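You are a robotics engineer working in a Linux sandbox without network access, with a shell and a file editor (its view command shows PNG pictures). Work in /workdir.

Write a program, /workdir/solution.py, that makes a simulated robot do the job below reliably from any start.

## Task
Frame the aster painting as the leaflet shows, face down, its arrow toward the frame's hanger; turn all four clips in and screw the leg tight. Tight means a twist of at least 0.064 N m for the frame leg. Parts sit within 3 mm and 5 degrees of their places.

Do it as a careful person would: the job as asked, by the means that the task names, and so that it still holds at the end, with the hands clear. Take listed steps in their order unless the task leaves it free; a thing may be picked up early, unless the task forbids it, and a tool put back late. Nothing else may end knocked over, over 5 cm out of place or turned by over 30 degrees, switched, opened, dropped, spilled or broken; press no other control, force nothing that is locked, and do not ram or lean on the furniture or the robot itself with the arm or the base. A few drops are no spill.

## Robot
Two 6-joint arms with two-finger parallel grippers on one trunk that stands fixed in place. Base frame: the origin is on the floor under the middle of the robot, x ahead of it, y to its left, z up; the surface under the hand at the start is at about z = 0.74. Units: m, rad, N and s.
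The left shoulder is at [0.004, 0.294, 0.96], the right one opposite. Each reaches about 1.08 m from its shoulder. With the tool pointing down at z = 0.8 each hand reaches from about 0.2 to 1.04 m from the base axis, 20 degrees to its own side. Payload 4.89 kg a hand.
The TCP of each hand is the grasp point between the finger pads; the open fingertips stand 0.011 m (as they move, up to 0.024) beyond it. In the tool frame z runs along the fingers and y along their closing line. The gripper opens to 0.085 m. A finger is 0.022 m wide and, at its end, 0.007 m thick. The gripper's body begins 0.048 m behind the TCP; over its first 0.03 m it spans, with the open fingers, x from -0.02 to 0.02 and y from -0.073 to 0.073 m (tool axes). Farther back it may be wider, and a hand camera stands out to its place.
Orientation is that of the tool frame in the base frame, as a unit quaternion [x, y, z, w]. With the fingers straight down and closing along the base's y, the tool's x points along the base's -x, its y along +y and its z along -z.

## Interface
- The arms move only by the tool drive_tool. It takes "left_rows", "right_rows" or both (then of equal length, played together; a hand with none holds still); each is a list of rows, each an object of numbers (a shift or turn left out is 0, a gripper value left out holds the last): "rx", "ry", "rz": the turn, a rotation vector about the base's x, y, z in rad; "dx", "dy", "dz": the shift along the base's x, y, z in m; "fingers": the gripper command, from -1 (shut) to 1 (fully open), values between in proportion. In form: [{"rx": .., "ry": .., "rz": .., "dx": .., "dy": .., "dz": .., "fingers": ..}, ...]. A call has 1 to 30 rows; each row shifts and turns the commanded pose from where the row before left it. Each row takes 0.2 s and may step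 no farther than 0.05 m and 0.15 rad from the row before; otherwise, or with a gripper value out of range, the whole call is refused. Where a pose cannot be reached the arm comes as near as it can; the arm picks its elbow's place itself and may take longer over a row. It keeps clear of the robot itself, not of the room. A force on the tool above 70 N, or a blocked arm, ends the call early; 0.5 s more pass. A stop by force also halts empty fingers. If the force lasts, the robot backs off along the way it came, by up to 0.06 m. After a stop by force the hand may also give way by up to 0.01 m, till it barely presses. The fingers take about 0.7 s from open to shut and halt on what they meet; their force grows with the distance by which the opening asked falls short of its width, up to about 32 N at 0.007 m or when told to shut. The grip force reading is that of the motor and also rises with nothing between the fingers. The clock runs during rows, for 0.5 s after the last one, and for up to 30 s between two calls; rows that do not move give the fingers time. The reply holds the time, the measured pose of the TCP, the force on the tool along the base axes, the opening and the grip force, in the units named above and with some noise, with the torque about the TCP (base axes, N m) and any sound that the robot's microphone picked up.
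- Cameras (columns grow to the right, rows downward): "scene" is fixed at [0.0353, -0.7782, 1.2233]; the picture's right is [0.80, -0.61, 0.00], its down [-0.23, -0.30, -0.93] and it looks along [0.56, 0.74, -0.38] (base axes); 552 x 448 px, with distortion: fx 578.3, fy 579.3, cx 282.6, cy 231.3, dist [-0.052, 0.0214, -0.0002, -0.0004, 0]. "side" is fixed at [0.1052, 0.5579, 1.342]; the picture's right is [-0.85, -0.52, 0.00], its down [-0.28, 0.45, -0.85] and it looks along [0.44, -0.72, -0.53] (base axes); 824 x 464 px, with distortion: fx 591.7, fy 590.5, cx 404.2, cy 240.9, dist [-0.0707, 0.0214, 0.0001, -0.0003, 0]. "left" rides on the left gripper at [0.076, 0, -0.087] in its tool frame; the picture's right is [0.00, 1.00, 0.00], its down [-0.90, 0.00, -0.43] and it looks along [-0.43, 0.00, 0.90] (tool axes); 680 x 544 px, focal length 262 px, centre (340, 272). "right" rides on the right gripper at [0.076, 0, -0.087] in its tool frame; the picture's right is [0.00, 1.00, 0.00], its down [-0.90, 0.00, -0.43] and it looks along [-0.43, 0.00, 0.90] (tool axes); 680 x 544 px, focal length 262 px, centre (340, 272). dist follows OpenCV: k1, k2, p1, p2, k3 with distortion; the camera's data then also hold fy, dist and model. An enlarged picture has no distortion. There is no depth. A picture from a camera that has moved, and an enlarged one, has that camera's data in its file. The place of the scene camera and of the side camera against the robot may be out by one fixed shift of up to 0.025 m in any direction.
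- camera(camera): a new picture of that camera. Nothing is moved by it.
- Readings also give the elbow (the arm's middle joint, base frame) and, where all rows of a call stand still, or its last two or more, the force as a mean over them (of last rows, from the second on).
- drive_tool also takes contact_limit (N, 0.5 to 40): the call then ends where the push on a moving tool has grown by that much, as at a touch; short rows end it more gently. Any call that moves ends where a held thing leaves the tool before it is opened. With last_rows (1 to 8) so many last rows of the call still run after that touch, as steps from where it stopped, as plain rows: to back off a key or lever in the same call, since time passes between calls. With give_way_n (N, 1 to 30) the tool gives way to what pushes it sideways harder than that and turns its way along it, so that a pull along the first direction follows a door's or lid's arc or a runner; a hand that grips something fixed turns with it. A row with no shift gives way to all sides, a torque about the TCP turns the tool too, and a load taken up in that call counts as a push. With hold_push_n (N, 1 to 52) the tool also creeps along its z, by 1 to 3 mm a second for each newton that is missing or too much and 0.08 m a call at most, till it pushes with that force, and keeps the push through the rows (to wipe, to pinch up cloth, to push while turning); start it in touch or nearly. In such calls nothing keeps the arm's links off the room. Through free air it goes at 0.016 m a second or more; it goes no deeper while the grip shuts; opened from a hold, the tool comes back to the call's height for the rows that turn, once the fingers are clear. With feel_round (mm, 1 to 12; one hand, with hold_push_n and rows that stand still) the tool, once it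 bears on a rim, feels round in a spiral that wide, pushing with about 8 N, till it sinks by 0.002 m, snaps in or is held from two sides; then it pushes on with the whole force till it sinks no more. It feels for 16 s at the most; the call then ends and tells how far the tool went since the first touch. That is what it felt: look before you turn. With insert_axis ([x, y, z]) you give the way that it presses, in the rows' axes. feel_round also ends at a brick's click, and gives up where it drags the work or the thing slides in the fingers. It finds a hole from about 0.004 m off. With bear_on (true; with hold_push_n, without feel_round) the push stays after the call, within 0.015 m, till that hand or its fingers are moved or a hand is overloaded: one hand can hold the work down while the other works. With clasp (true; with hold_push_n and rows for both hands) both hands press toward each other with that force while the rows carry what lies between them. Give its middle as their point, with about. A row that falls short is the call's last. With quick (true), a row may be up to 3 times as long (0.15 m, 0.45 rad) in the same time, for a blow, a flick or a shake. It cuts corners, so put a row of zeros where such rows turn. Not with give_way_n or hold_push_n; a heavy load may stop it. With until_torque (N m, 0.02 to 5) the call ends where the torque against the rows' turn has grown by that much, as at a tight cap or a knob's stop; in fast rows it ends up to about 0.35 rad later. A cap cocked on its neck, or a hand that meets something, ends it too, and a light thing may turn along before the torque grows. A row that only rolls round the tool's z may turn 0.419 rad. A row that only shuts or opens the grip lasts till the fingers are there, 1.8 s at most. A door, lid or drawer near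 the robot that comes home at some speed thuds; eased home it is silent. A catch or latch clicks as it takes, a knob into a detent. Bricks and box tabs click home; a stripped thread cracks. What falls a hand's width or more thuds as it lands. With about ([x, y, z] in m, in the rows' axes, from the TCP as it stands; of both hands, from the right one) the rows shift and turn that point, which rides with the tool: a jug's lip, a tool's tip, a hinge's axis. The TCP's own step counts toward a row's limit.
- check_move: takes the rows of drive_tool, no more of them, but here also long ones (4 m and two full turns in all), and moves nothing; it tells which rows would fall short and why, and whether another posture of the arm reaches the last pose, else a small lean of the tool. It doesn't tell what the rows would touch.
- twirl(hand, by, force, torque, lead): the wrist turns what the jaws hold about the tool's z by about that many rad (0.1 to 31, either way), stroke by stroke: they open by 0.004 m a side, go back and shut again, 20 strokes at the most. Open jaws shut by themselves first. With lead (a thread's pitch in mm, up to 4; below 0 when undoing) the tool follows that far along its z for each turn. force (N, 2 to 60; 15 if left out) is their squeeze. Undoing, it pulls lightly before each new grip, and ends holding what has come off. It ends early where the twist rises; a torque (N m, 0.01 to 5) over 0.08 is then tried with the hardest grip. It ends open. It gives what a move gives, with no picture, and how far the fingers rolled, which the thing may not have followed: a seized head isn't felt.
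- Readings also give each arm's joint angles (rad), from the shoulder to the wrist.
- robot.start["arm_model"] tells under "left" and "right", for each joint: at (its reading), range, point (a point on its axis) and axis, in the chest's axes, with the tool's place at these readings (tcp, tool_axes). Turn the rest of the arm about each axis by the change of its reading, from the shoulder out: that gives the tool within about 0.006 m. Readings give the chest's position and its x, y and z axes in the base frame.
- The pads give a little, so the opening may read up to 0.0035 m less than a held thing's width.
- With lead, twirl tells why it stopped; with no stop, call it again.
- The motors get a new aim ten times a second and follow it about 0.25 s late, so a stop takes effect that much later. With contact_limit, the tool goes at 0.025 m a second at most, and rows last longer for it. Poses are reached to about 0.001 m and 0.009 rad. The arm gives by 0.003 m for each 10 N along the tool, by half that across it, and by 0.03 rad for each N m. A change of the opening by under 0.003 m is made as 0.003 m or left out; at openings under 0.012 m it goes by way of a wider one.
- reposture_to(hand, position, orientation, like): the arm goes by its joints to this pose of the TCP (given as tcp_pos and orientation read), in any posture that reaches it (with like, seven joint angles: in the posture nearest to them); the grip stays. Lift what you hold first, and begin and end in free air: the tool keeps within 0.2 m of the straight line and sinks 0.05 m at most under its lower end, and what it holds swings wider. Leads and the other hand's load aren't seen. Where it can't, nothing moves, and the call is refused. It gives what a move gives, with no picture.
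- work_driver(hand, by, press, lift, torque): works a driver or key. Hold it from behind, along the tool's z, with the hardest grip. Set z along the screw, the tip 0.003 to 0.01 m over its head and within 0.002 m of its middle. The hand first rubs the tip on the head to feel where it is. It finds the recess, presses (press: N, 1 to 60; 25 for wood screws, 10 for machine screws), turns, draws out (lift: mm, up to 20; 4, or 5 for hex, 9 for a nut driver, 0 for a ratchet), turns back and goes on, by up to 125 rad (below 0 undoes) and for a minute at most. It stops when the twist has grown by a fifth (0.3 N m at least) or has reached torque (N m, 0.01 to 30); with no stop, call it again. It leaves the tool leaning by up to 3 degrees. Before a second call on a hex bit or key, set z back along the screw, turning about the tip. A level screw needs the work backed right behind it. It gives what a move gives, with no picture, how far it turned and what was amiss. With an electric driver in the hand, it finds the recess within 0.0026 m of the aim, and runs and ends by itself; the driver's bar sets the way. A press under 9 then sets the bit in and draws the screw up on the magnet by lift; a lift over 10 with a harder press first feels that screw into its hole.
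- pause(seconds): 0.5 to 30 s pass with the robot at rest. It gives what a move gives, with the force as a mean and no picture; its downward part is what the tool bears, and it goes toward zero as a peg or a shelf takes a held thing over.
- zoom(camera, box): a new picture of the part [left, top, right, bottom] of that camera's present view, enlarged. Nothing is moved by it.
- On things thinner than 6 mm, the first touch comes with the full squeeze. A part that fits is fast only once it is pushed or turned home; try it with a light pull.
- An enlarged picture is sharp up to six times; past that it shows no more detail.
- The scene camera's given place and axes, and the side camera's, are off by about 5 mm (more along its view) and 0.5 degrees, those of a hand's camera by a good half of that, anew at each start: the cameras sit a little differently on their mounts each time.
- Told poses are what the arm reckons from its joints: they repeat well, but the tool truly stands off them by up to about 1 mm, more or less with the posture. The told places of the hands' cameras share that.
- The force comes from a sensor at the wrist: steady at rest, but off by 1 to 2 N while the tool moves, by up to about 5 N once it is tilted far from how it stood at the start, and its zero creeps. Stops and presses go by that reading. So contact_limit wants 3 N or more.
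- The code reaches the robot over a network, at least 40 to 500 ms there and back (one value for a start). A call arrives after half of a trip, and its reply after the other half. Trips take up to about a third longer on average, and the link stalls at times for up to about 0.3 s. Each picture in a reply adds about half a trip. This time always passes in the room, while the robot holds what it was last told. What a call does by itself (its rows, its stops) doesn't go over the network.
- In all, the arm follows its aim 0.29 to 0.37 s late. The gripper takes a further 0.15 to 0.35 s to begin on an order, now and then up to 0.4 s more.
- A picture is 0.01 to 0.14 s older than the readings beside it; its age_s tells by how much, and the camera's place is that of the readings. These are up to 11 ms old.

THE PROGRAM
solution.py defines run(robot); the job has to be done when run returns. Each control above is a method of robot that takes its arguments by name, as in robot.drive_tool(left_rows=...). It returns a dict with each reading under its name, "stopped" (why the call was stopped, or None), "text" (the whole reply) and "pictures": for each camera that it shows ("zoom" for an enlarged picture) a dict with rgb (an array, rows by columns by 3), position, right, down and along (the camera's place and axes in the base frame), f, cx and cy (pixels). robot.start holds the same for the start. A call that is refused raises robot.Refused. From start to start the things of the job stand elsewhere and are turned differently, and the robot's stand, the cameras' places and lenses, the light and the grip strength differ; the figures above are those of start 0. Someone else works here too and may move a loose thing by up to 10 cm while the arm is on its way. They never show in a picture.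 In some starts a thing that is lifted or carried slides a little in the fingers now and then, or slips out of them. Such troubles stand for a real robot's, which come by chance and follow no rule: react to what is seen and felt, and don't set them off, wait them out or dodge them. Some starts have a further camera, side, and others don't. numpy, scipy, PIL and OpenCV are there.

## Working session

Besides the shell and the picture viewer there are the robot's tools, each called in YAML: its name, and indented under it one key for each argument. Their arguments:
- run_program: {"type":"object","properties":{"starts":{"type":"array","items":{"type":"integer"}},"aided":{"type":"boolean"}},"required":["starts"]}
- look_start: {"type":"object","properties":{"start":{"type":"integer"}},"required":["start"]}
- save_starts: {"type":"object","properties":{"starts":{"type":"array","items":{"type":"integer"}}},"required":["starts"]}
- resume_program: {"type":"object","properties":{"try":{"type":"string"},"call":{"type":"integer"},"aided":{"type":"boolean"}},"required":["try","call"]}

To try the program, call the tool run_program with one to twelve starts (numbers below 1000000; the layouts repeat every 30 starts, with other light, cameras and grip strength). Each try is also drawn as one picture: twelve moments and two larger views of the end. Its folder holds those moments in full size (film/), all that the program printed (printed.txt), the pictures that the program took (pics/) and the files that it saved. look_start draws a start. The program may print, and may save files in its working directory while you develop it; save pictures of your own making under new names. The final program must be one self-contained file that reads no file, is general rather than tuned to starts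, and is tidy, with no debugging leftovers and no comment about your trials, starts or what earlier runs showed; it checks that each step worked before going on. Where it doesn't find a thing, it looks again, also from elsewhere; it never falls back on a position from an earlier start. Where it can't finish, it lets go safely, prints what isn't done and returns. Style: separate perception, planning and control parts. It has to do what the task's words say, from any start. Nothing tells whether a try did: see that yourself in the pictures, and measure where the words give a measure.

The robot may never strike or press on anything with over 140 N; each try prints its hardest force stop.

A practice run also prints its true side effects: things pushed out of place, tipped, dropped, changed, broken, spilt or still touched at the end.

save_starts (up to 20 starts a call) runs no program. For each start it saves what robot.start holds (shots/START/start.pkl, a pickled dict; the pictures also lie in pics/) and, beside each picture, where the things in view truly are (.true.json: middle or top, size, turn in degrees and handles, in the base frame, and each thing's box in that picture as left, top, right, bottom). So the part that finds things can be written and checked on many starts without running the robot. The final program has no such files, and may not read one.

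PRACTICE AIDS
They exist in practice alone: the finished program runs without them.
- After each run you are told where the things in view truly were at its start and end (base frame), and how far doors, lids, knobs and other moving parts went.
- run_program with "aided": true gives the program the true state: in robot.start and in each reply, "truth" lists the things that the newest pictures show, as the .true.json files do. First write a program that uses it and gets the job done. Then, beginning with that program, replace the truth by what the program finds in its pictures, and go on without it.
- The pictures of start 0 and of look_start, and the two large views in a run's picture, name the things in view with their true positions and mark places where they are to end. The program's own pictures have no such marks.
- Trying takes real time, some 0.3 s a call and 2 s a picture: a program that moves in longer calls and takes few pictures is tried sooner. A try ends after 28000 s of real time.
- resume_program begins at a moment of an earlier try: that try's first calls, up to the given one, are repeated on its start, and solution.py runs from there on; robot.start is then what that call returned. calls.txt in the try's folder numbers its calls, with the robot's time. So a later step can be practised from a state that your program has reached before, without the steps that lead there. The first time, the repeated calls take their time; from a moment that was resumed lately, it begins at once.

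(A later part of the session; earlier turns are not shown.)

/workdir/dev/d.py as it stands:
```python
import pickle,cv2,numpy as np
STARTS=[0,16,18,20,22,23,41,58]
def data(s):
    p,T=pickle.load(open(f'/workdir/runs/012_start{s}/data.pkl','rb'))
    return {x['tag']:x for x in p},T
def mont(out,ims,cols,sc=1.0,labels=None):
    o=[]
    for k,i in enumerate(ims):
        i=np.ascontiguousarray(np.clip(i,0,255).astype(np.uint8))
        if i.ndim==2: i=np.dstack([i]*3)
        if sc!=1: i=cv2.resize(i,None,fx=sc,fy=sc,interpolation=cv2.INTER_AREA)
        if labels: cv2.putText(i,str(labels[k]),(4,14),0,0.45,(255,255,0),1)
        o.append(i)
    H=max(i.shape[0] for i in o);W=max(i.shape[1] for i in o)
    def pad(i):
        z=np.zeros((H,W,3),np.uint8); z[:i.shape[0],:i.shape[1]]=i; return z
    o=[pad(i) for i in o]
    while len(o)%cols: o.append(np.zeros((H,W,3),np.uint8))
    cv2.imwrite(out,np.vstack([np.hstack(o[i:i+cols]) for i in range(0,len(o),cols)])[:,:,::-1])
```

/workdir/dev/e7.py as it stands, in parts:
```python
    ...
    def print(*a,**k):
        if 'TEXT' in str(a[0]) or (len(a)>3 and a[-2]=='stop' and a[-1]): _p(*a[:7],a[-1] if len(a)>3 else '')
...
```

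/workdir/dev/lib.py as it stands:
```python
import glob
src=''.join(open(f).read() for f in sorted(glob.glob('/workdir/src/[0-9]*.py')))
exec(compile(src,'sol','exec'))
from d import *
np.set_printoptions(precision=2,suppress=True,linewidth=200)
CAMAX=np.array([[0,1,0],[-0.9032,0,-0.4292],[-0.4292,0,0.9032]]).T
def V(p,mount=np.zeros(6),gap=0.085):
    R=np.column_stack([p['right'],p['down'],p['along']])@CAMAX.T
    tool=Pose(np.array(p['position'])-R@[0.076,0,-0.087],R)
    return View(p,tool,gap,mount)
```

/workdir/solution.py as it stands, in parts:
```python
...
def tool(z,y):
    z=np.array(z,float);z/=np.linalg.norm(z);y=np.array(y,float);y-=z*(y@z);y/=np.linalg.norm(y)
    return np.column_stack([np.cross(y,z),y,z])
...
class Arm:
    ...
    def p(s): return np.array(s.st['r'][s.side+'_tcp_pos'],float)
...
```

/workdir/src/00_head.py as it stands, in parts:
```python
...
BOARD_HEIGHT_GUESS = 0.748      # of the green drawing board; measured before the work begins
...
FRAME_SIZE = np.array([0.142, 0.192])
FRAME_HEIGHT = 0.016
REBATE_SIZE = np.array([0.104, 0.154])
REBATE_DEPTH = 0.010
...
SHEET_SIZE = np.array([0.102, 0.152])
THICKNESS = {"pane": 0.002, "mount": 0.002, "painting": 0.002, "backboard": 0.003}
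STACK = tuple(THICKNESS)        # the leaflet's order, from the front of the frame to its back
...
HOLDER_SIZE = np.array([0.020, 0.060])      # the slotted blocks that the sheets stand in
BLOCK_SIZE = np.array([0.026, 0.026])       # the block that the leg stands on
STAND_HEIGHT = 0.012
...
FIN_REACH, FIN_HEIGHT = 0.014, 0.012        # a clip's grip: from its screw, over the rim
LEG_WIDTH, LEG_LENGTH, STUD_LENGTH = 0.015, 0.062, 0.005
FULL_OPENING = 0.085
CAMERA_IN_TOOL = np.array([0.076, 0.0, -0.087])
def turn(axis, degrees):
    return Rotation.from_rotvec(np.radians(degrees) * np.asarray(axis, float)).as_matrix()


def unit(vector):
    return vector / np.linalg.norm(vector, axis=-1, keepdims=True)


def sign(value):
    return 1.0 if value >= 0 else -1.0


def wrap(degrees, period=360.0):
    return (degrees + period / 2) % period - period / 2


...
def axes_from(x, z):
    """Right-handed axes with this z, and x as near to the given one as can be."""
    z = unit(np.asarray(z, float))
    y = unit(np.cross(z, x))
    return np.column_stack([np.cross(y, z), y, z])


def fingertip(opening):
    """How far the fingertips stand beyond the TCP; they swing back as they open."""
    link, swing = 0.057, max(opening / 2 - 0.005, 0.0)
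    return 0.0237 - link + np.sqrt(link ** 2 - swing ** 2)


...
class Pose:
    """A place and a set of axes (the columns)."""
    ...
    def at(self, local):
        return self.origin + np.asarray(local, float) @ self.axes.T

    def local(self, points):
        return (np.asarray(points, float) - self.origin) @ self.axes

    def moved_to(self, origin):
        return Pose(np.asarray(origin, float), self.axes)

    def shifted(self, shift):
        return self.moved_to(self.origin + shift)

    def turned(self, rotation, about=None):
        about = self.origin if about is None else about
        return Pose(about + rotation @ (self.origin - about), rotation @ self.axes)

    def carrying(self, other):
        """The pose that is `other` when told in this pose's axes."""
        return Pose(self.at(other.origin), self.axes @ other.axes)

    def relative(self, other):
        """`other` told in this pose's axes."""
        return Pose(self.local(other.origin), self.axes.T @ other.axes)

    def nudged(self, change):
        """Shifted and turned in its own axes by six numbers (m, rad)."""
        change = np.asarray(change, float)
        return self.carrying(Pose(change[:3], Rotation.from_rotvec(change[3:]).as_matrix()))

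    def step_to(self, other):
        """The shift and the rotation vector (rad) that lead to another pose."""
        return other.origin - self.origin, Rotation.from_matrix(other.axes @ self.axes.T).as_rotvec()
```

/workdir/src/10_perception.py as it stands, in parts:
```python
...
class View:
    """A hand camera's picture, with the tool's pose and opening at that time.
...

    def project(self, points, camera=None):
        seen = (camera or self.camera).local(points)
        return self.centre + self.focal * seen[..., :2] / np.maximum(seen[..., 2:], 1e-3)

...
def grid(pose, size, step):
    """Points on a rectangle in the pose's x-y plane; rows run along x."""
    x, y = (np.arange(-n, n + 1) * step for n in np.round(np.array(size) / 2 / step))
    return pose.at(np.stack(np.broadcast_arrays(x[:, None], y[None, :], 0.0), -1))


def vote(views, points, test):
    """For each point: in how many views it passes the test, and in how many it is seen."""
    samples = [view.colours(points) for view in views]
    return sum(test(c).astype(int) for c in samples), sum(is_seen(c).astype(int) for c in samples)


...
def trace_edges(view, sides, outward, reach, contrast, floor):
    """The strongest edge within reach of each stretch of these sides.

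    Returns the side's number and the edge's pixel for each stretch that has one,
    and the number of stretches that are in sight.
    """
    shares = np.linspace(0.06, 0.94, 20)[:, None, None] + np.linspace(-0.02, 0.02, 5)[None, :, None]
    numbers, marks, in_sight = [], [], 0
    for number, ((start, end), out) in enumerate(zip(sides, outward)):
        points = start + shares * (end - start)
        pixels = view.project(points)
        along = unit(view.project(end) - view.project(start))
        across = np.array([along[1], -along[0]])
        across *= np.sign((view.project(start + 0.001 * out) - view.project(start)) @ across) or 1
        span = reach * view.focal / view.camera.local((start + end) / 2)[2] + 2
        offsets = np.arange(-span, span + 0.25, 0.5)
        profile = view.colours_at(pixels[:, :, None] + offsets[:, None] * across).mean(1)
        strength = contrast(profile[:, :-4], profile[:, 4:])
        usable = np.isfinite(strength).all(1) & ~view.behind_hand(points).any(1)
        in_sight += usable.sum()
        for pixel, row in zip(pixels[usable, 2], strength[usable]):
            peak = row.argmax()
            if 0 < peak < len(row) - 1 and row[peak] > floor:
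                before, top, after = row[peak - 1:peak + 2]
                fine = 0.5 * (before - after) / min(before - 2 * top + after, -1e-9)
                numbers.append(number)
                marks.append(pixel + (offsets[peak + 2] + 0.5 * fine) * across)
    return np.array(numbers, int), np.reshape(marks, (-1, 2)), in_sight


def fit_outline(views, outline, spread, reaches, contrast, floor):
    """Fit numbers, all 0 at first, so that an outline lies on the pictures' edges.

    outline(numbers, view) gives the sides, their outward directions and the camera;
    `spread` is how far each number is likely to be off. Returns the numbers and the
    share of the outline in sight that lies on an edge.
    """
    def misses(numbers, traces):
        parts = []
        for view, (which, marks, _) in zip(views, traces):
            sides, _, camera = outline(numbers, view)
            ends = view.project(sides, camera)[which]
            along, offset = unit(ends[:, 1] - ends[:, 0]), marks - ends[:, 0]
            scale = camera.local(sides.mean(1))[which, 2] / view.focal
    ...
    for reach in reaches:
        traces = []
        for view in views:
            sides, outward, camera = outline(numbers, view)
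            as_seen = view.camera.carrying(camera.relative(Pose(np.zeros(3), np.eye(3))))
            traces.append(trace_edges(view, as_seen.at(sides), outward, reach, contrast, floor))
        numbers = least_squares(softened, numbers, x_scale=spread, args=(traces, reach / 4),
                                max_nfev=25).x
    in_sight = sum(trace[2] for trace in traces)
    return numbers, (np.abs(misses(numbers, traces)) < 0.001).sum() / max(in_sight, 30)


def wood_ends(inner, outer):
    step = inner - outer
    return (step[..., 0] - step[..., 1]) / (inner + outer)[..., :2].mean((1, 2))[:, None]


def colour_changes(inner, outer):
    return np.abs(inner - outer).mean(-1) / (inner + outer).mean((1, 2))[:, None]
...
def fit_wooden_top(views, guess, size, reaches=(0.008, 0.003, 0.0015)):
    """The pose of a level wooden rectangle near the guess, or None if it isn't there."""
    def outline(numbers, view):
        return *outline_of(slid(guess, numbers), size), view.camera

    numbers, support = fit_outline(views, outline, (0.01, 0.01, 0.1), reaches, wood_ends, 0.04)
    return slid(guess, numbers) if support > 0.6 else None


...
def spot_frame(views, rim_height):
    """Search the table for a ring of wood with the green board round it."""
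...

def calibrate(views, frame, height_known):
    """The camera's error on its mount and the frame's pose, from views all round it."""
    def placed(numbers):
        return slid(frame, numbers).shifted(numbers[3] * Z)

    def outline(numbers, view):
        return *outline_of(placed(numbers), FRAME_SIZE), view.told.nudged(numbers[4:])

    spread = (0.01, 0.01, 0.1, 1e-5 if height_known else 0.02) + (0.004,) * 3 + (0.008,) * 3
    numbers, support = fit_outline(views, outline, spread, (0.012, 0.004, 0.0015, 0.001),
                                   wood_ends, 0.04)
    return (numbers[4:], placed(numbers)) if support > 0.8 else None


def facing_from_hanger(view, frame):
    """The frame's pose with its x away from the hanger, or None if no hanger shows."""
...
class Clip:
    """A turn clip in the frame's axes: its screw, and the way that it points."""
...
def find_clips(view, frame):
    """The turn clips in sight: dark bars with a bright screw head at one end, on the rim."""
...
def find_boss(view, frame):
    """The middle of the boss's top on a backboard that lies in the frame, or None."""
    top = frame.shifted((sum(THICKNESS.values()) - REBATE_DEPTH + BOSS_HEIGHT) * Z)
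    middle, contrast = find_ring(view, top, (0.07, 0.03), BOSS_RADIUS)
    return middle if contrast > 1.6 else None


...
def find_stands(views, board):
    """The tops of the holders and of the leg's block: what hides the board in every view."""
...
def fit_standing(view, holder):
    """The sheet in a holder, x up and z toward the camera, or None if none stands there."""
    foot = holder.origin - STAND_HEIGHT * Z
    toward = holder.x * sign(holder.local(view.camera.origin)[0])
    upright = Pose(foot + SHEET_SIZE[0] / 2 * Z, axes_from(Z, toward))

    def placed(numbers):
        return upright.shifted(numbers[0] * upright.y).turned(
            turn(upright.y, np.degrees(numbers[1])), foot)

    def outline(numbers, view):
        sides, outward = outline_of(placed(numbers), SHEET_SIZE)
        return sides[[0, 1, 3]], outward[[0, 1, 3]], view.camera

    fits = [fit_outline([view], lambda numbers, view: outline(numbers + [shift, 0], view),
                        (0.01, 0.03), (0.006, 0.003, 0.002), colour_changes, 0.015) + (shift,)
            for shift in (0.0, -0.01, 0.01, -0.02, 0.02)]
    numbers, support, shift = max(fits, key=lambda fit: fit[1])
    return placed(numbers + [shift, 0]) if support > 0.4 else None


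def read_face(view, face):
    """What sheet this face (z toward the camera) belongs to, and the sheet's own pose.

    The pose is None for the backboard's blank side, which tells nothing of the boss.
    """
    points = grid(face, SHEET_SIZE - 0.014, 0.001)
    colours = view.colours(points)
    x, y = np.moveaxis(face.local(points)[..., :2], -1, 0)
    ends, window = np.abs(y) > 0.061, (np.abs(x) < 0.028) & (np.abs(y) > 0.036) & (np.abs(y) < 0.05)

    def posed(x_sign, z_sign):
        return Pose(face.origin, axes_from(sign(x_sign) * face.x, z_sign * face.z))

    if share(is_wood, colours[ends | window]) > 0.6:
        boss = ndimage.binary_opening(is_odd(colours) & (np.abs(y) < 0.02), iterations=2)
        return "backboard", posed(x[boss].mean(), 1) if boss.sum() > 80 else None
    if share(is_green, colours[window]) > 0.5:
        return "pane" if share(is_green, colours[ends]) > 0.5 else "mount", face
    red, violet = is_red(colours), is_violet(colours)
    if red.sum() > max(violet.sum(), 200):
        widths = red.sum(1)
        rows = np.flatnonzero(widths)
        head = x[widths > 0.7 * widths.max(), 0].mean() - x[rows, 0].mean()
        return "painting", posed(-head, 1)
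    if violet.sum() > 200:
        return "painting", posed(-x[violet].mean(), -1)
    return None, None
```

```bash
cd /workdir/src; python3 - <<'EOF'
s=open('10_perception.py').read()
s=s.replace('''    Returns the side's number and the edge's pixel for each stretch that has one,
    and the number of stretches that are in sight.''','''    Returns the side's number and the edge's pixel for each stretch that has one,
    and for each side how many of its stretches are in sight.''')
s=s.replace("numbers, marks, in_sight = [], [], 0","numbers, marks, in_sight = [], [], []").replace("in_sight += usable.sum()","in_sight.append(usable.sum())").replace("np.reshape(marks, (-1, 2)), in_sight","np.reshape(marks, (-1, 2)), np.array(in_sight)")
s=s.replace('''Returns the numbers and the
    share of the outline in sight that lies on an edge.''','''Returns the numbers and, for
    each side, the share of it that lies on an edge (NaN if it is out of sight).''')
s=s.replace('''    in_sight = sum(trace[2] for trace in traces)
    return numbers, (np.abs(misses(numbers, traces)) < 0.001).sum() / max(in_sight, 30)
''','''    in_sight = sum(trace[2] for trace in traces)
    hits = np.concatenate([trace[0] for trace in traces])[np.abs(misses(numbers, traces)) < 0.0012]
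    return numbers, np.bincount(hits, minlength=len(in_sight)) / np.where(in_sight > 4, in_sight, np.nan)


def borne_out(support, least):
    """Whether a rectangle's sides that are in sight fix its pose and all lie on edges."""
    seen = np.isfinite(support)
    return seen[0::2].any() and seen[1::2].any() and support[seen].min() > least
''')
s=s.replace("if support > 0.6 else None","if borne_out(support, 0.4) else None").replace("if support > 0.8 else None","if borne_out(support, 0.8) else None")
s=s.replace('''key=lambda fit: fit[1])
    return placed(numbers + [shift, 0]) if support > 0.4 else None''','''key=lambda fit: np.nansum(fit[1]))
    return placed(numbers + [shift, 0]) if np.nansum(support) > 1.3 else None''')
s=s.replace('''def calibrate(views''','''def spot_board(views, height):
    """The middle of the green board's top, y along its length, or None."""
    points = grid(Pose.level([0.5, 0, height]), (0.8, 1.4), 0.004)
    green, seen = vote(views, points, is_green)
    labels, count = ndimage.label(ndimage.binary_opening(green > seen / 3, iterations=2))
    if count == 0:
        return None
    largest = labels == np.bincount(labels[labels > 0]).argmax()
    middle, size, angle = cv2.minAreaRect(points[largest][:, :2].astype(np.float32))
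    return Pose.level([*middle, height], wrap(angle + (90 if size[0] > size[1] else 0), 180))


def calibrate(views''')
open('10_perception.py','w').write(s)
EOF
cat > 20_planning.py <<'EOF'
# ---------------------------------------------------------------------------
# Planning: where the tool has to be
# ---------------------------------------------------------------------------

GRIP_DEPTH = 0.018          # how much of a sheet lies between the fingers
BOSS_BERTH = 0.025          # how far beside its boss the backboard is gripped
ENTRY_YAW = 17              # a sheet enters the rebate askew, so that its ends clear the rim
LEAN = 60                   # the slope at which the fingers open to lower it
LOWERING_OPENING = 0.020
LEG_GRIP_DEPTH = 0.028
LOOK_HEIGHT = 0.22          # of the camera over the frame
CLEAR_HEIGHT = 0.16         # of the TCP over the board: the fingers pass over all that stands


def downward(camera_side):
    """Tool axes with the fingers straight down and the camera on this side."""
    return axes_from(camera_side, -Z)


def either_way(direction, preferred):
    return direction * sign(direction @ preferred)


def eye_at(eye, axes):
    """The tool's pose that puts its camera at the eye."""
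    return Pose(eye - axes @ CAMERA_IN_TOOL, axes)


def over_frame(frame, camera_side, shift=(0.0, 0.0), height=LOOK_HEIGHT):
    """A pose from which the camera sees the whole rim, and none of the frame's outer walls."""
    return eye_at(frame.at([*shift, height]) + 0.03 * camera_side, downward(camera_side))


def calibration_tour(frame, easy):
    """Poses that show the frame with the camera turned, tilted, near and far."""
    along, across = either_way(frame.y, easy), either_way(frame.x, easy)
    tilted = turn(np.cross(Z, across), -20) @ downward(across)
    return [over_frame(frame, -along, (0.03, 0), 0.33),
            over_frame(frame, -along, (-0.04, 0)),
            eye_at(frame.at([0, 0, LOOK_HEIGHT]) + 0.02 * across, tilted),
            over_frame(frame, along, (-0.04, 0), 0.33),
            over_frame(frame, along, (0.04, 0))]


def survey_tour(board, easy, stagger):
    """Poses that show one end of the board from before, above and behind what stands on it."""
    outward, before = either_way(board.y, easy), either_way(board.x, -X)
    end = board.origin + (0.24 + stagger) * outward + 0.31 * Z
    return [eye_at(end + 0.16 * before, downward(before)),
            eye_at(end + 0.01 * before, downward(outward)),
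            eye_at(end - 0.13 * before, downward(outward))]


def facing_holder(holder, easy, from_behind=False):
    """A pose that shows a face of the sheet in a holder."""
    before, along = either_way(holder.x, -X), either_way(holder.y, easy)
    if from_behind:
        return eye_at(holder.origin - 0.08 * before + 0.02 * along + 0.29 * Z, downward(along))
    return eye_at(holder.origin + 0.09 * before + 0.28 * Z, downward(before))


def over_stand(stand, camera_side):
    return eye_at(stand.origin + 0.26 * Z, downward(camera_side))


def sheet_grip(kind, sheet, camera_side, clips):
    """The tool's pose in a standing sheet's own axes: on its upper edge, from above."""
    top = sign(sheet.x[2])
    beside = 0.0
    if kind == "backboard":
        in_the_way = [clip.screw[1] for clip in clips if top * clip.screw[0] > REBATE_SIZE[0] / 2]
        beside = -sign(sum(in_the_way)) * BOSS_BERTH
    return Pose(np.array([top * (SHEET_SIZE[0] / 2 + fingertip(0) - GRIP_DEPTH), beside, 0]),
                axes_from(sign(camera_side @ sheet.y) * Y, -top * X))


def stack_height(kinds):
    """The top of these sheets in the frame, over its rim."""
    return sum(THICKNESS[kind] for kind in kinds) - REBATE_DEPTH


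class LayDown:
    """The tool's poses for laying a sheet, held by a long edge, into the rebate.

    The sheet is stood in the rebate, leant over with its foot against the wall, and
    let down on the lower finger like a lid.
    """

    def __init__(self, kind, grip, frame):
        self.grip, self.frame = grip, frame
        self.thickness = THICKNESS[kind]
        self.floor = stack_height(STACK[:STACK.index(kind)])
        self.top = sign(grip.origin[0])

    @property
    def depth(self):
        return SHEET_SIZE[0] / 2 + fingertip(0) - abs(self.grip.origin[0])

    def holding(self, foot, slope):
        axes = turn(Y, -self.top * slope)
        sheet = Pose(foot + self.top * SHEET_SIZE[0] / 2 * axes[:, 0], axes)
        return self.frame.carrying(sheet).carrying(self.grip)

    def upright(self, over_floor, yaw=0.0):
        return self.holding((self.floor + over_floor) * Z, 90).turned(turn(Z, yaw), self.frame.origin)

    def leaning_over(self):
        slope = np.radians(LEAN)
        to_wall = REBATE_SIZE[0] / 2 - self.thickness / 2 * np.sin(slope) - 0.0005
        return [self.holding([-self.top * to_wall * part, 0,
                              self.floor + 0.001 + self.thickness / 2 * np.cos(slope) * part],
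                             90 - (90 - LEAN) * part) for part in np.linspace(0.1, 1, 10)]

    def lowering(self):
        """With the fingers open: down the arc, a push toward the wall, and away."""
        held = self.frame.relative(self.holding(np.zeros(3), LEAN))
        pad_normal = turn(Y, -self.top * LEAN)[:, 2]

        def bearing(slope, depth):
            run = (REBATE_SIZE[0] / 2 - self.thickness * np.sin(slope)
                   - SHEET_SIZE[0] * np.cos(slope))
            edge = np.array([-self.top * run, held.origin[1],
                             self.floor + SHEET_SIZE[0] * np.sin(slope)])
            return self.frame.carrying(held.moved_to(
                edge + pad_normal * LOWERING_OPENING / 2
                - held.z * (fingertip(LOWERING_OPENING) - depth)))

        last_depth, lean = 0.011, np.radians(LEAN)
        edge_height = 0.003 + 0.007 * np.cos(lean) + last_depth * np.sin(lean)
        slopes = np.linspace(lean - 0.1, np.arcsin((edge_height - self.floor) / SHEET_SIZE[0]), 12)
        arc = [bearing(*step) for step in zip(slopes, np.linspace(self.depth, last_depth, 12))]
        away = self.top * self.frame.x
        return arc + [arc[-1].shifted(0.001 * mm * away) for mm in (-1, -2, -2, *range(0, 18, 2))]


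def seat_probes(frame):
    """Where to feel a sheet's height in the frame: two opposite corners, then the others."""
    return [frame.at([0.040 * x, 0.058 * y, 0]) for x, y in ((1, 1), (-1, -1), (1, -1), (-1, 1))]


def clip_swing(frame, clip, easy):
    """The tool's poses that take a clip by its fin and swing it in."""
    screw = frame.at(clip.screw)
    pointing = frame.axes @ turn(Z, clip.pointing)[:, 0]
    camera_side = pointing * sign(turn(Z, clip.to_go / 2) @ pointing @ easy)
    grip = Pose(screw + FIN_REACH * pointing + (0.0045 + fingertip(0)) * Z, downward(camera_side))
    return [grip.turned(turn(Z, angle), screw) for angle in np.linspace(0, clip.to_go, 13)]


def carrying_height(start, end, standing, board):
    """How high a held thing's foot must pass between two places: over all that stands near the way."""
    way = np.linspace(start, end, 12)
    near = [height for place, size, height in standing
            if np.any(np.all(np.abs(place.local(way)[:, :2]) < size, -1))]
    return board.origin[2] + max(near, default=FRAME_HEIGHT + FIN_HEIGHT) + 0.015


EOF
cat > 30_control.py <<'EOF'
# ---------------------------------------------------------------------------
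# Control
# ---------------------------------------------------------------------------

class Failed(Exception):
    """A step can't be done."""


class Slipped(Exception):
    """The held thing has left the fingers."""


class Hand:
    """One arm with its gripper and camera."""

    def __init__(self, robot, name):
        self.robot, self.name = robot, name
        self.side = 1.0 if name == "left" else -1.0
        self.easy = unit(-X + 0.7 * self.side * Y)      # the camera's side with the wrist mid-range
        self.mount = np.zeros(6)
        self.held_width = None
        self.read(robot.start)

    def read(self, reply):
        self.reply = reply
        self.pose = Pose(np.array(self.reading("tcp_pos"), float),
                         Rotation.from_quat(self.reading("orientation")).as_matrix())
        self.opening = self.reading("finger_gap")

    def reading(self, name):
        return self.reply[f"{self.name}_{name}"]

    def drive(self, rows, **options):
        """Play rows; returns why they were cut short, or None."""
        for first in range(0, len(rows), 30):
            self.read(self.robot.drive_tool(**{f"{self.name}_rows": rows[first:first + 30]}, **options))
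            stopped = self.reply["stopped"]
            if self.held_width and (self.opening < self.held_width / 2 or "held thing" in (stopped or "")):
                self.held_width = None
                raise Slipped()
            if stopped:
                return stopped
        return None

    def follow(self, poses, step=0.04, opening=None, **options):
        """Go through the poses in straight lines, at most `step` a row."""
        rows, here = [], self.pose
        for pose in poses:
            shift, twist = here.step_to(pose)
            count = int(max(np.linalg.norm(shift) / step, np.linalg.norm(twist) / 0.14)) + 1
            row = dict(zip(("dx", "dy", "dz", "rx", "ry", "rz"), (np.append(shift, twist) / count).tolist()))
            rows += [dict(row) for _ in range(count)]
            here = pose
        if opening is not None:
            rows[0]["fingers"] = 2 * opening / FULL_OPENING - 1
        return self.drive(rows + [{}], **options)

    def is_at(self, pose, tolerance):
        shift, twist = self.pose.step_to(pose)
        return np.linalg.norm(shift) < tolerance and np.linalg.norm(twist) < 0.01 + 8 * tolerance

    def move(self, pose, via=(), step=0.04, opening=None, tolerance=0.003):
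        """Go to a pose through free air, and make sure of it."""
        for _ in range(3):
            stopped = self.follow([*via, pose], step, opening)
            if stopped and "held thing" not in stopped:
                raise Failed(f"the {self.name} hand was stopped: {stopped}")
            if self.is_at(pose, tolerance):
                return
            via = ()
        if not self.is_at(pose, max(tolerance, 0.003)):
            raise Failed(f"the {self.name} hand can't reach {pose.origin.round(3)}")

    def travel(self, pose, height, step=0.04, opening=None, tolerance=0.003):
        """Go to a pose, crossing no lower than this height and never winding the wrist round."""
        rest = downward(self.easy)
        ends = [Rotation.from_matrix(p.axes @ rest.T).as_rotvec() for p in (self.pose, pose)]
        start, end = (p.origin + max(height - p.origin[2], 0) * Z for p in (self.pose, pose))
        via = [Pose(start + (end - start) * part,
                    Rotation.from_rotvec(ends[0] + (ends[1] - ends[0]) * part).as_matrix() @ rest)
               for part in (0.0, 0.5, 1.0)]
        self.move(pose, via, step, opening, tolerance)

    def feel(self, pose, step=0.0015, force=3):
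        """Go slowly toward a pose; tells whether something was met on the way."""
        return self.follow([pose], step, contact_limit=force) is not None

    def height_under(self, point, camera_side, lowest, highest):
        """The height of what lies under a point, felt with the shut fingertips, or None."""
        def tips_at(height):
            return Pose(np.append(point[:2], height + fingertip(0)), downward(camera_side))

        self.travel(tips_at(highest), highest + fingertip(0) + 0.01, opening=0.0)
        if not self.feel(tips_at(lowest)):
            return None
        return self.pose.origin[2] - fingertip(0)

    def rise(self, by, step=0.04):
        self.move(self.pose.shifted(by * Z), step=step)

    def open(self, opening):
        self.held_width = None
        self.drive([{"fingers": 2 * opening / FULL_OPENING - 1}])

    def grip(self, width):
        """Shut the fingers; tells whether they hold something about that wide."""
        self.open(0.0)
        if not width / 2 < self.opening < width + 0.003:
            return False
        self.held_width = self.opening
        return True

    def look(self):
        picture = self.robot.camera(camera=self.name)["pictures"][self.name]
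        return View(picture, self.pose, self.opening, self.mount)

    def twirl(self, radians, torque, lead):
        """Screw in what is held; tells whether the twist rose to the torque."""
        self.held_width = None
        self.read(self.robot.twirl(hand=self.name, by=radians, force=15, lead=lead, torque=torque))
        return "twist" in self.reply["text"]


EOF
cat > 40_job.py <<'EOF'
# ---------------------------------------------------------------------------
# The job
# ---------------------------------------------------------------------------

class Job:
    def __init__(self, robot):
        self.hands = [Hand(robot, "left"), Hand(robot, "right")]
        self.board = Pose.level([0.42, 0, BOARD_HEIGHT_GUESS])
        self.frame = None
        self.holders = {}       # the holder of each sheet that still stands
        self.block = None       # the leg's, while it stands there
        self.active = None

    # --- getting about

    def hand_for(self, point):
        """The hand on that side of the board, with the other one out of its way."""
        return self.take_turn(self.hands[0] if self.board.local(point)[1] > 0 else self.hands[1])

    def take_turn(self, hand):
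        if self.active not in (None, hand):
            self.park(self.active)
        self.active = hand
        return hand

    def go(self, hand, pose, **options):
        hand.travel(pose, self.board.origin[2] + CLEAR_HEIGHT, **options)

    def look_from(self, hand, pose):
        self.go(hand, pose, opening=None if hand.held_width else FULL_OPENING, tolerance=0.02)
        return hand.look()

    def park(self, hand):
        self.go(hand, Pose(self.board.origin + [0, 0.35 * hand.side, 0.3], downward(-X)), tolerance=0.05)

    # --- finding things

    def find_frame(self):
        """Look over the table with both hands, from several places if need be."""
        views = []
        for ahead, aside in ((0.42, 0.25), (0.52, 0.2), (0.36, 0.4)):
            for hand in self.hands:
                hand.travel(Pose(np.array([ahead, aside * hand.side, 1.08]), downward(-X)), 1.08,
                            opening=FULL_OPENING, tolerance=0.05)
                views.append(hand.look())
            self.frame = spot_frame(views, BOARD_HEIGHT_GUESS + FRAME_HEIGHT)
            board = spot_board(views, BOARD_HEIGHT_GUESS)
            if self.frame and board:
                self.board = board
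                return
        raise Failed("the frame is not to be seen")

    def calibrate(self, hand):
        """Learn how the hand's camera sits, and the board's height, from the frame."""
        for _ in range(3):
            views = [self.look_from(hand, pose) for pose in calibration_tour(self.frame, hand.easy)]
            seen = calibrate(views, self.frame, height_known=False)
            if seen is None:
                self.search_frame(hand)
                continue
            guess = seen[1].origin[2] - FRAME_HEIGHT
            felt = hand.height_under(seen[1].origin, either_way(seen[1].y, hand.easy),
                                     guess - 0.008, guess + 0.008)
            if felt is None:
                continue
            seen = calibrate(views, seen[1].shifted((felt - guess) * Z), height_known=True)
            frame = seen and facing_from_hanger(views[-1].remounted(seen[0]), seen[1])
            if frame:
                hand.mount, self.frame = seen[0], frame
                self.board = self.board.moved_to([*self.board.origin[:2], felt])
                return
        raise Failed(f"the {hand.name} camera can't make out the frame")

    def search_frame(self, hand):
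        """Find the frame anew, as someone may have moved it."""
        for aside in (0.0, 0.1, -0.1):
            view = self.look_from(hand, Pose(self.board.at([0, aside, 0.32]), downward(-X)))
            found = spot_frame([view], self.frame.origin[2])
            if found:
                self.frame = found if found.x @ self.frame.x > 0 else found.turned(turn(Z, 180))
                return
        raise Failed("the frame is not to be seen any more")

    def see_frame(self, hand, place):
        """Measure the frame from the pose that `place` gives for it; returns the view."""
        for _ in range(4):
            place(self.frame)
            view = hand.look()
            frame = fit_wooden_top([view], self.frame, FRAME_SIZE)
            if frame:
                self.frame = frame
                return view
            self.search_frame(hand)
        raise Failed("the frame can't be measured")

    def view_frame(self, hand):
        return self.see_frame(hand, lambda frame: self.go(
            hand, over_frame(frame, either_way(frame.y, hand.easy)), opening=FULL_OPENING))

    def inspect(self, hand, holder):
        """What stands in a holder, and its own pose there; (None, None) if nothing does."""
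        for from_behind in (False, True):
            view = self.look_from(hand, facing_holder(holder, hand.easy, from_behind))
            face = fit_standing(view, holder)
            kind, sheet = read_face(view, face) if face else (None, None)
            if sheet:
                return kind, sheet
        return None, None

    def survey(self):
        """Find the four sheets in their holders and the leg on its block."""
        views = []
        for stagger in (0.0, -0.07, 0.05):
            for hand in self.hands[::-1]:
                self.take_turn(hand)
                views += [self.look_from(hand, pose) for pose in survey_tour(self.board, hand.easy, stagger)]
            holders, blocks = find_stands(views, self.board)
            if len(holders) >= len(STACK) and blocks:
                break
        self.block = blocks[0] if blocks else None
        for holder in sorted(holders, key=lambda holder: -holder.origin[1]):
            kind, _ = self.inspect(self.hand_for(holder.origin), holder)
            if kind:
                self.holders[kind] = holder

    def measure_stand(self, hand, stand, size, camera_side):
        for _ in range(2):
            view = self.look_from(hand, over_stand(stand, camera_side))
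            found = fit_wooden_top([view], stand, size, (0.005, 0.002, 0.001))
            if found:
                return found
        return stand

    def standing(self):
        """What stands on the board, each with the room that a carried sheet must leave it."""
        things = [(holder, (0.04, SHEET_SIZE[1] + 0.005), SHEET_SIZE[0]) for holder in self.holders.values()]
        if self.block:
            things.append((self.block, (0.04, 0.1), STAND_HEIGHT + LEG_LENGTH))
        return things

    # --- the sheets

    def lay_in(self, kind):
        for _ in range(4):
            try:
                hand, grip = self.take_sheet(kind)
                self.lay_down(hand, kind, grip)
            except Slipped:
                continue
            self.check_seat(hand, kind)
            return
        raise Failed(f"the {kind} keeps slipping")

    def take_sheet(self, kind):
        """Draw a sheet out of its holder; returns the hand and its pose in the sheet's axes."""
        if kind not in self.holders:
            raise Failed(f"the {kind} is not to be seen")
        hand = self.hand_for(self.holders[kind].origin)
        clips = find_clips(self.view_frame(hand), self.frame) if kind == "backboard" else []
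        camera_side = either_way(self.holders[kind].y, hand.easy)
        holder = self.measure_stand(hand, self.holders[kind], HOLDER_SIZE, camera_side)
        found, sheet = self.inspect(hand, holder)
        if found != kind:
            raise Failed(f"the {kind} is not in its holder")
        sheet = upright_in(holder, sheet, symmetric=kind in ("pane", "mount"), frame=self.frame)
        grip = sheet_grip(kind, sheet, camera_side, clips)
        pick = sheet.carrying(grip)
        self.go(hand, pick.shifted((GRIP_DEPTH + 0.008) * Z), opening=0.025, tolerance=0.0008)
        if hand.feel(pick, step=0.005, force=4) or not hand.grip(THICKNESS[kind]):
            raise Failed(f"the {kind} can't be gripped")
        grip = sheet.relative(hand.pose)
        grip = Pose(grip.origin * [1, 1, 0], grip.axes.round())
        hand.rise(STAND_HEIGHT + 0.008, step=0.008)
        return hand, grip

    def carry(self, hand, pose, reach, leaving=None):
        """Bring the held thing, whose foot is `reach` below the TCP, to a pose."""
        standing = [thing for thing in self.standing() if thing[0] is not leaving]
        height = carrying_height(hand.pose.origin, pose.origin, standing, self.board)
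        hand.travel(pose, height + reach, step=0.025, tolerance=0.001)

    def lay_down(self, hand, kind, grip):
        plan = LayDown(kind, grip, self.frame)
        yaw = ENTRY_YAW * sign(np.cross(plan.upright(0).x, hand.easy)[2])
        hover = FIN_HEIGHT + 0.015 - plan.floor
        reach = SHEET_SIZE[0] + fingertip(0) - plan.depth

        def over(frame):
            plan.frame = frame
            self.carry(hand, plan.upright(hover, yaw), reach, self.holders.get(kind))

        self.see_frame(hand, over)
        plan.frame = self.frame
        hand.move(plan.upright(0.008 - plan.floor, yaw), tolerance=0.0008)
        if hand.feel(plan.upright(0.001, yaw), step=0.001):
            slide = hand.pose.origin[2] - plan.upright(0).origin[2]
            plan.grip = plan.grip.shifted(plan.top * slide * X)
        hand.follow([plan.upright(0.001, part * yaw) for part in np.linspace(1, 0, 8)])

        # The frame gives way when pushed: afterwards the sheet's end lies against its wall.
        push = sign(self.board.local(self.frame.origin)[1]) * -1
        hand.follow([plan.upright(0.001).shifted(0.003 * push * self.frame.y)], step=0.001)
        frame = fit_wooden_top([hand.look()], self.frame, FRAME_SIZE)
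        if frame:
            plan.frame = self.frame = frame
            beside = frame.local(hand.pose.origin)[1] - push * (REBATE_SIZE - SHEET_SIZE)[1] / 2
            plan.grip = plan.grip.moved_to([plan.grip.origin[0], beside, 0])
        hand.follow([plan.upright(0.001), *plan.leaning_over()])
        hand.open(LOWERING_OPENING)
        way = plan.lowering()
        if hand.follow(way):
            hand.follow(way[-1:], step=0.003)
        self.holders.pop(kind, None)
        hand.rise(0.04)

    def check_seat(self, hand, kind):
        view = self.view_frame(hand)
        level = self.frame.origin[2] + stack_height(STACK[:STACK.index(kind) + 1])
        side = either_way(self.frame.y, hand.easy)
        heights = [hand.height_under(point, side, level - 0.004, level + 0.015)
                   for point in seat_probes(self.frame)[:2]]
        if any(height is None or abs(height - level) > 0.0015 for height in heights):
            raise Failed(f"the {kind} doesn't lie flat in the frame")
        if kind in ("painting", "backboard"):
            found, sheet = read_face(view, self.frame.moved_to([*self.frame.origin[:2], level]))
            if found != kind or sheet is None or not np.allclose(sheet.axes, self.frame.axes, atol=0.1):
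                raise Failed(f"the {kind} doesn't lie the right way round")

    # --- the clips

    def turn_clips(self):
        hand = self.take_turn(self.active)
        for _ in range(10):
            clips = find_clips(self.view_frame(hand), self.frame)
            out = [clip for clip in clips if abs(clip.to_go) > 8]
            if not out and len(clips) == 4:
                return
            if out:
                self.turn_clip(hand, out[0])
        raise Failed("not all four clips are turned in")

    def turn_clip(self, hand, clip):
        swing = clip_swing(self.frame, clip, hand.easy)
        hand.travel(swing[0].shifted(0.015 * Z), swing[0].origin[2] + 0.04, opening=0.016, tolerance=0.0008)
        if not hand.feel(swing[0], step=0.004, force=4):
            hand.open(0.0)
            hand.follow(swing[1:])
            hand.open(0.016)
        hand.rise(0.03)

    # --- the leg

    def fit_leg(self):
        if self.block is None:
            raise Failed("the leg is not to be seen")
        hand = self.hand_for(self.block.origin)
        boss = find_boss(self.look_from(hand, eye_at(self.frame.at([0.026, 0, 0.2]), downward(-X))), self.frame)
        self.view_frame(hand)
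        if boss is None:
            raise Failed("the boss is not to be seen")
        boss = self.frame.local(boss)
        axes = downward(-X)
        block = self.measure_stand(hand, self.block, BLOCK_SIZE, -X)
        reach = LEG_LENGTH + STUD_LENGTH + fingertip(LEG_WIDTH) - LEG_GRIP_DEPTH
        pick = Pose(block.origin + (reach - STUD_LENGTH) * Z, axes)
        self.go(hand, pick.shifted((LEG_GRIP_DEPTH + 0.008) * Z), opening=0.035, tolerance=0.0008)
        if hand.feel(pick, step=0.005, force=4) or not hand.grip(LEG_WIDTH):
            raise Failed("the leg can't be gripped")
        hand.rise(0.015, step=0.008)
        self.block = None

        def over(frame):
            self.carry(hand, Pose(frame.at(boss) + (reach + 0.04) * Z, axes), reach)

        self.see_frame(hand, over)
        hand.move(Pose(self.frame.at(boss) + (reach + 0.012) * Z, axes), tolerance=0.0006)
        hand.feel(Pose(self.frame.at(boss) + (reach - 0.008) * Z, axes))
        hand.drive([{}] * 5, hold_push_n=6, feel_round=3)
        for _ in range(3):
            if hand.twirl(4 * np.pi, torque=0.12, lead=0.8):
                break
        else:
            raise Failed("the leg doesn't get tight")
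        hand.open(0.04)
        hand.rise(0.06)

    # --- all of it

    def prepare(self):
        self.find_frame()
        for hand in self.hands:
            self.park(hand)
        for hand in self.hands:
            self.calibrate(self.take_turn(hand))
        self.survey()

    def work(self):
        steps = [("finding the parts", self.prepare)]
        steps += [(f"laying in the {kind}", lambda kind=kind: self.lay_in(kind)) for kind in STACK]
        steps += [("turning the clips in", self.turn_clips), ("screwing the leg on", self.fit_leg)]
        for number, (_, step) in enumerate(steps):
            try:
                step()
            except (Failed, Slipped) as trouble:
                print(f"Stopped: {trouble}. Not done: {', '.join(name for name, _ in steps[number:])}.")
                break
        else:
            print("The painting is framed, the clips are turned in and the leg is tight.")
        for hand in self.hands:
            self.park(hand)


def run(robot):
    Job(robot).work()
EOF
python3 - <<'EOF'
s=open('10_perception.py').read()
s=s.replace('''    def project(self, points, camera=None):''','''    def remounted(self, mount):
        self.camera = self.told.nudged(mount)
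        return self

    def project(self, points, camera=None):''')
open('10_perception.py','w').write(s)
s=open('20_planning.py').read()
s=s.replace('''def sheet_grip(''','''def upright_in(holder, sheet, symmetric, frame):
    """A sheet's pose once the fingers have set it upright in its holder's slot.

    One that fits either way round is given the axes that spare the hand a half turn.
    """
    x, z = sign(sheet.x[2]) * Z, either_way(holder.x, sheet.z)
    if symmetric:
        x, z = -Z, either_way(holder.x, frame.x)
    along = holder.local(sheet.origin)[1]
    return Pose(holder.at([0, along, SHEET_SIZE[0] / 2 - STAND_HEIGHT]), axes_from(x, z))


def sheet_grip(''')
open('20_planning.py','w').write(s)
EOF
cd ..; cat > dev/wrap.py <<'EOF'


# ======== development wrapper (not part of the final program) ========
import pickle as _pickle, traceback as _tb, inspect as _inspect
np.set_printoptions(precision=4, suppress=True, linewidth=220)
_LOG = open('log.txt', 'w')
_VIEWS = []
_TRUTH = {}
def _log(*a):
    print(*a, file=_LOG); _LOG.flush()
def _fmt(x):
    if isinstance(x, Pose): return 'P(%s x%s z%s)' % ((x.origin*1e3).round(1), x.x.round(3), x.z.round(3))
    if isinstance(x, Clip): return 'Clip(%s,%.0f)' % ((x.screw[:2]*1e3).round(1), x.to_go)
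    if isinstance(x, (list, tuple)): return '[' + ', '.join(_fmt(i) for i in x) + ']'
    if isinstance(x, (float, np.floating)): return '%.4f' % x
    return str(x).replace('\n', '')
def _where():
    return '>'.join(f.function for f in _inspect.stack(0)[::-1] if isinstance(f.frame.f_locals.get('self'), Job) and f.function not in ('work', 'go', 'look_from'))
class _Robot:
    def __init__(s, r): s.r = r; s.start = r.start; s.Refused = r.Refused; s.n = 0; s.last = {}
    def __getattr__(s, name):
        def call(**k):
            s.n += 1
            rep = getattr(s.r, name)(**k)
            side = k.get('hand') or ('left' if 'left_rows' in k else 'right' if 'right_rows' in k else None)
            o = '%d %s %s' % (s.n, _where(), name[:5])
            if side and side+'_tcp_pos' in rep:
                g = lambda key: rep.get(side+'_'+key)
                o += ' %s t%.0f p%s F%s M%s gap %.1f/%.0f q7 %.1f' % (side[0], rep['time_s'], (np.array(g('tcp_pos'))*1e3).round(1), g('contact_force'), g('moment'), g('finger_gap')*1e3, g('grasp_force'), g('joint angles')[-1])
                ex = [l for l in rep['text'].split('\n') if not l.startswith(('left_', 'right_', 'chest', 'time_s', 'left joints', 'right joints'))]
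                if ex: o += ' || ' + ' | '.join(ex)[:260]
            _log(o)
            for t in rep.get('truth', []):
                v = {q: t[q] for q in ('centre', 'yaw', 'tilt', 'now') if q in t}
                if s.last.get(t['name']) != v and name == 'camera':
                    s.last[t['name']] = v; _log('      T', t['name'], *v.values())
                _TRUTH[t['name']] = t
            return rep
        return call
def _trace(name):
    f = globals()[name]
    def g(*a, **k):
        r = f(*a, **k); _log('    =', name, _fmt(r)); return r
    globals()[name] = g
for _n in TRACED if 'TRACED' in globals() else ('spot_frame', 'spot_board', 'calibrate', 'fit_wooden_top', 'find_clips', 'find_boss', 'find_stands', 'fit_standing', 'read_face', 'find_lying', 'find_leg'):
    if _n in globals(): _trace(_n)
_look = Hand.look
def _look2(self):
    v = _look(self)
    _VIEWS.append(dict(n=self.robot.n, where=_where(), name=self.name, tool=(v.tool.origin, v.tool.axes), opening=v.opening, mount=self.mount, told=(v.told.origin, v.told.axes), truth=dict(_TRUTH)))
    return v
Hand.look = _look2
_hu = Hand.height_under
def _hu2(self, *a):
    r = _hu(self, *a); _log('    = height', _fmt(r)); return r
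Hand.height_under = _hu2
_run = run
def run(robot):
    try:
        (dev_run if 'dev_run' in globals() else _run)(_Robot(robot))
    except Exception:
        _log(_tb.format_exc()); print(_tb.format_exc()[-700:])
    _pickle.dump(_VIEWS, open('views.pkl', 'wb'))
EOF
cat > build.sh <<'EOF'
#!/bin/sh
# build.sh final | build.sh dev [extra.py]
cd /workdir
if [ "$1" = final ]; then cat src/[0-9]*.py > solution.py; else cat src/[0-9]*.py $2 dev/wrap.py > solution.py; fi
python3 -m py_compile solution.py && wc -l solution.py
EOF
chmod +x build.sh; ./build.sh dev
```

```text
1213 solution.py
```

run_program:
  starts: [1]
  aided: true

```text
start 1: the program ran to its end; ended at 285 s after 138 calls; force stops 0; side effects: none; picture: runs/013_start1/film.png
truly, at the start (base frame, m): acrylic pane middle [0.345, -0.275, 0.799], turned -90.0 degrees; window mount middle [0.48, 0.205, 0.799], turned -90.0 degrees; aster painting middle [0.48, -0.275, 0.799], turned -90.0 degrees; frame backboard middle [0.341, 0.205, 0.799], turned -90.0 degrees; frame leg middle [0.31, -0.105, 0.788], turned -90.0 degrees; picture frame leaflet middle [0.709, 0.033, 0.873], turned -90.0 degrees; left turn clip middle [0.452, 0.048, 0.767], turned to 0.0 degrees (shut 0.0, open 90.0); far turn clip middle [0.508, -0.003, 0.767], turned to 0.0 degrees (shut 0.0, open 90.0); picture frame middle [0.45, -0.035, 0.757], turned -90.0 degrees; picture frame drawing board middle [0.42, -0.035, 0.75], turned -90.0 degrees; right turn clip middle [0.448, -0.118, 0.767], turned to 0.0 degrees (shut 0.0, open 90.0); near turn clip middle [0.392, -0.083, 0.767], turned to 0.0 degrees (shut 0.0, open 90.0)
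truly, at the end (base frame, m): acrylic pane middle [0.451, -0.037, 0.755], turned -90.0 degrees; window mount middle [0.451, -0.038, 0.757], turned -90.0 degrees; aster painting middle [0.48, -0.275, 0.799], turned -90.0 degrees; frame backboard middle [0.34, 0.205, 0.799], turned -90.0 degrees; frame leg middle [0.31, -0.105, 0.788], turned -90.0 degrees; right turn clip middle [0.449, -0.12, 0.767], turned to 0.0 degrees (shut 0.0, open 90.0); left turn clip middle [0.452, 0.046, 0.767], turned to 0.0 degrees (shut 0.0, open 90.0); near turn clip middle [0.393, -0.086, 0.767], turned to 0.0 degrees (shut 0.0, open 90.0); far turn clip middle [0.508, -0.005, 0.767], turned to 0.0 degrees (shut 0.0, open 90.0)
truly, parts that move: left turn clip turns from 0 (shut) to 90 (open) degrees: 0 at the start, 0 to 0 on the way, 0 at the end; far turn clip turns from 0 (shut) to 90 (open) degrees: 0 at the start, 0 to 0 on the way, 0 at the end; right turn clip turns from 0 (shut) to 90 (open) degrees: 0 at the start, 0 to 0 on the way, 0 at the end; near turn clip turns from 0 (shut) to 90 (open) degrees: 0 at the start, 0 to 0 on the way, 0 at the end
Stopped: the painting is not to be seen. Not done: laying in the painting, laying in the backboard, turning the clips in, screwing the leg on.
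```

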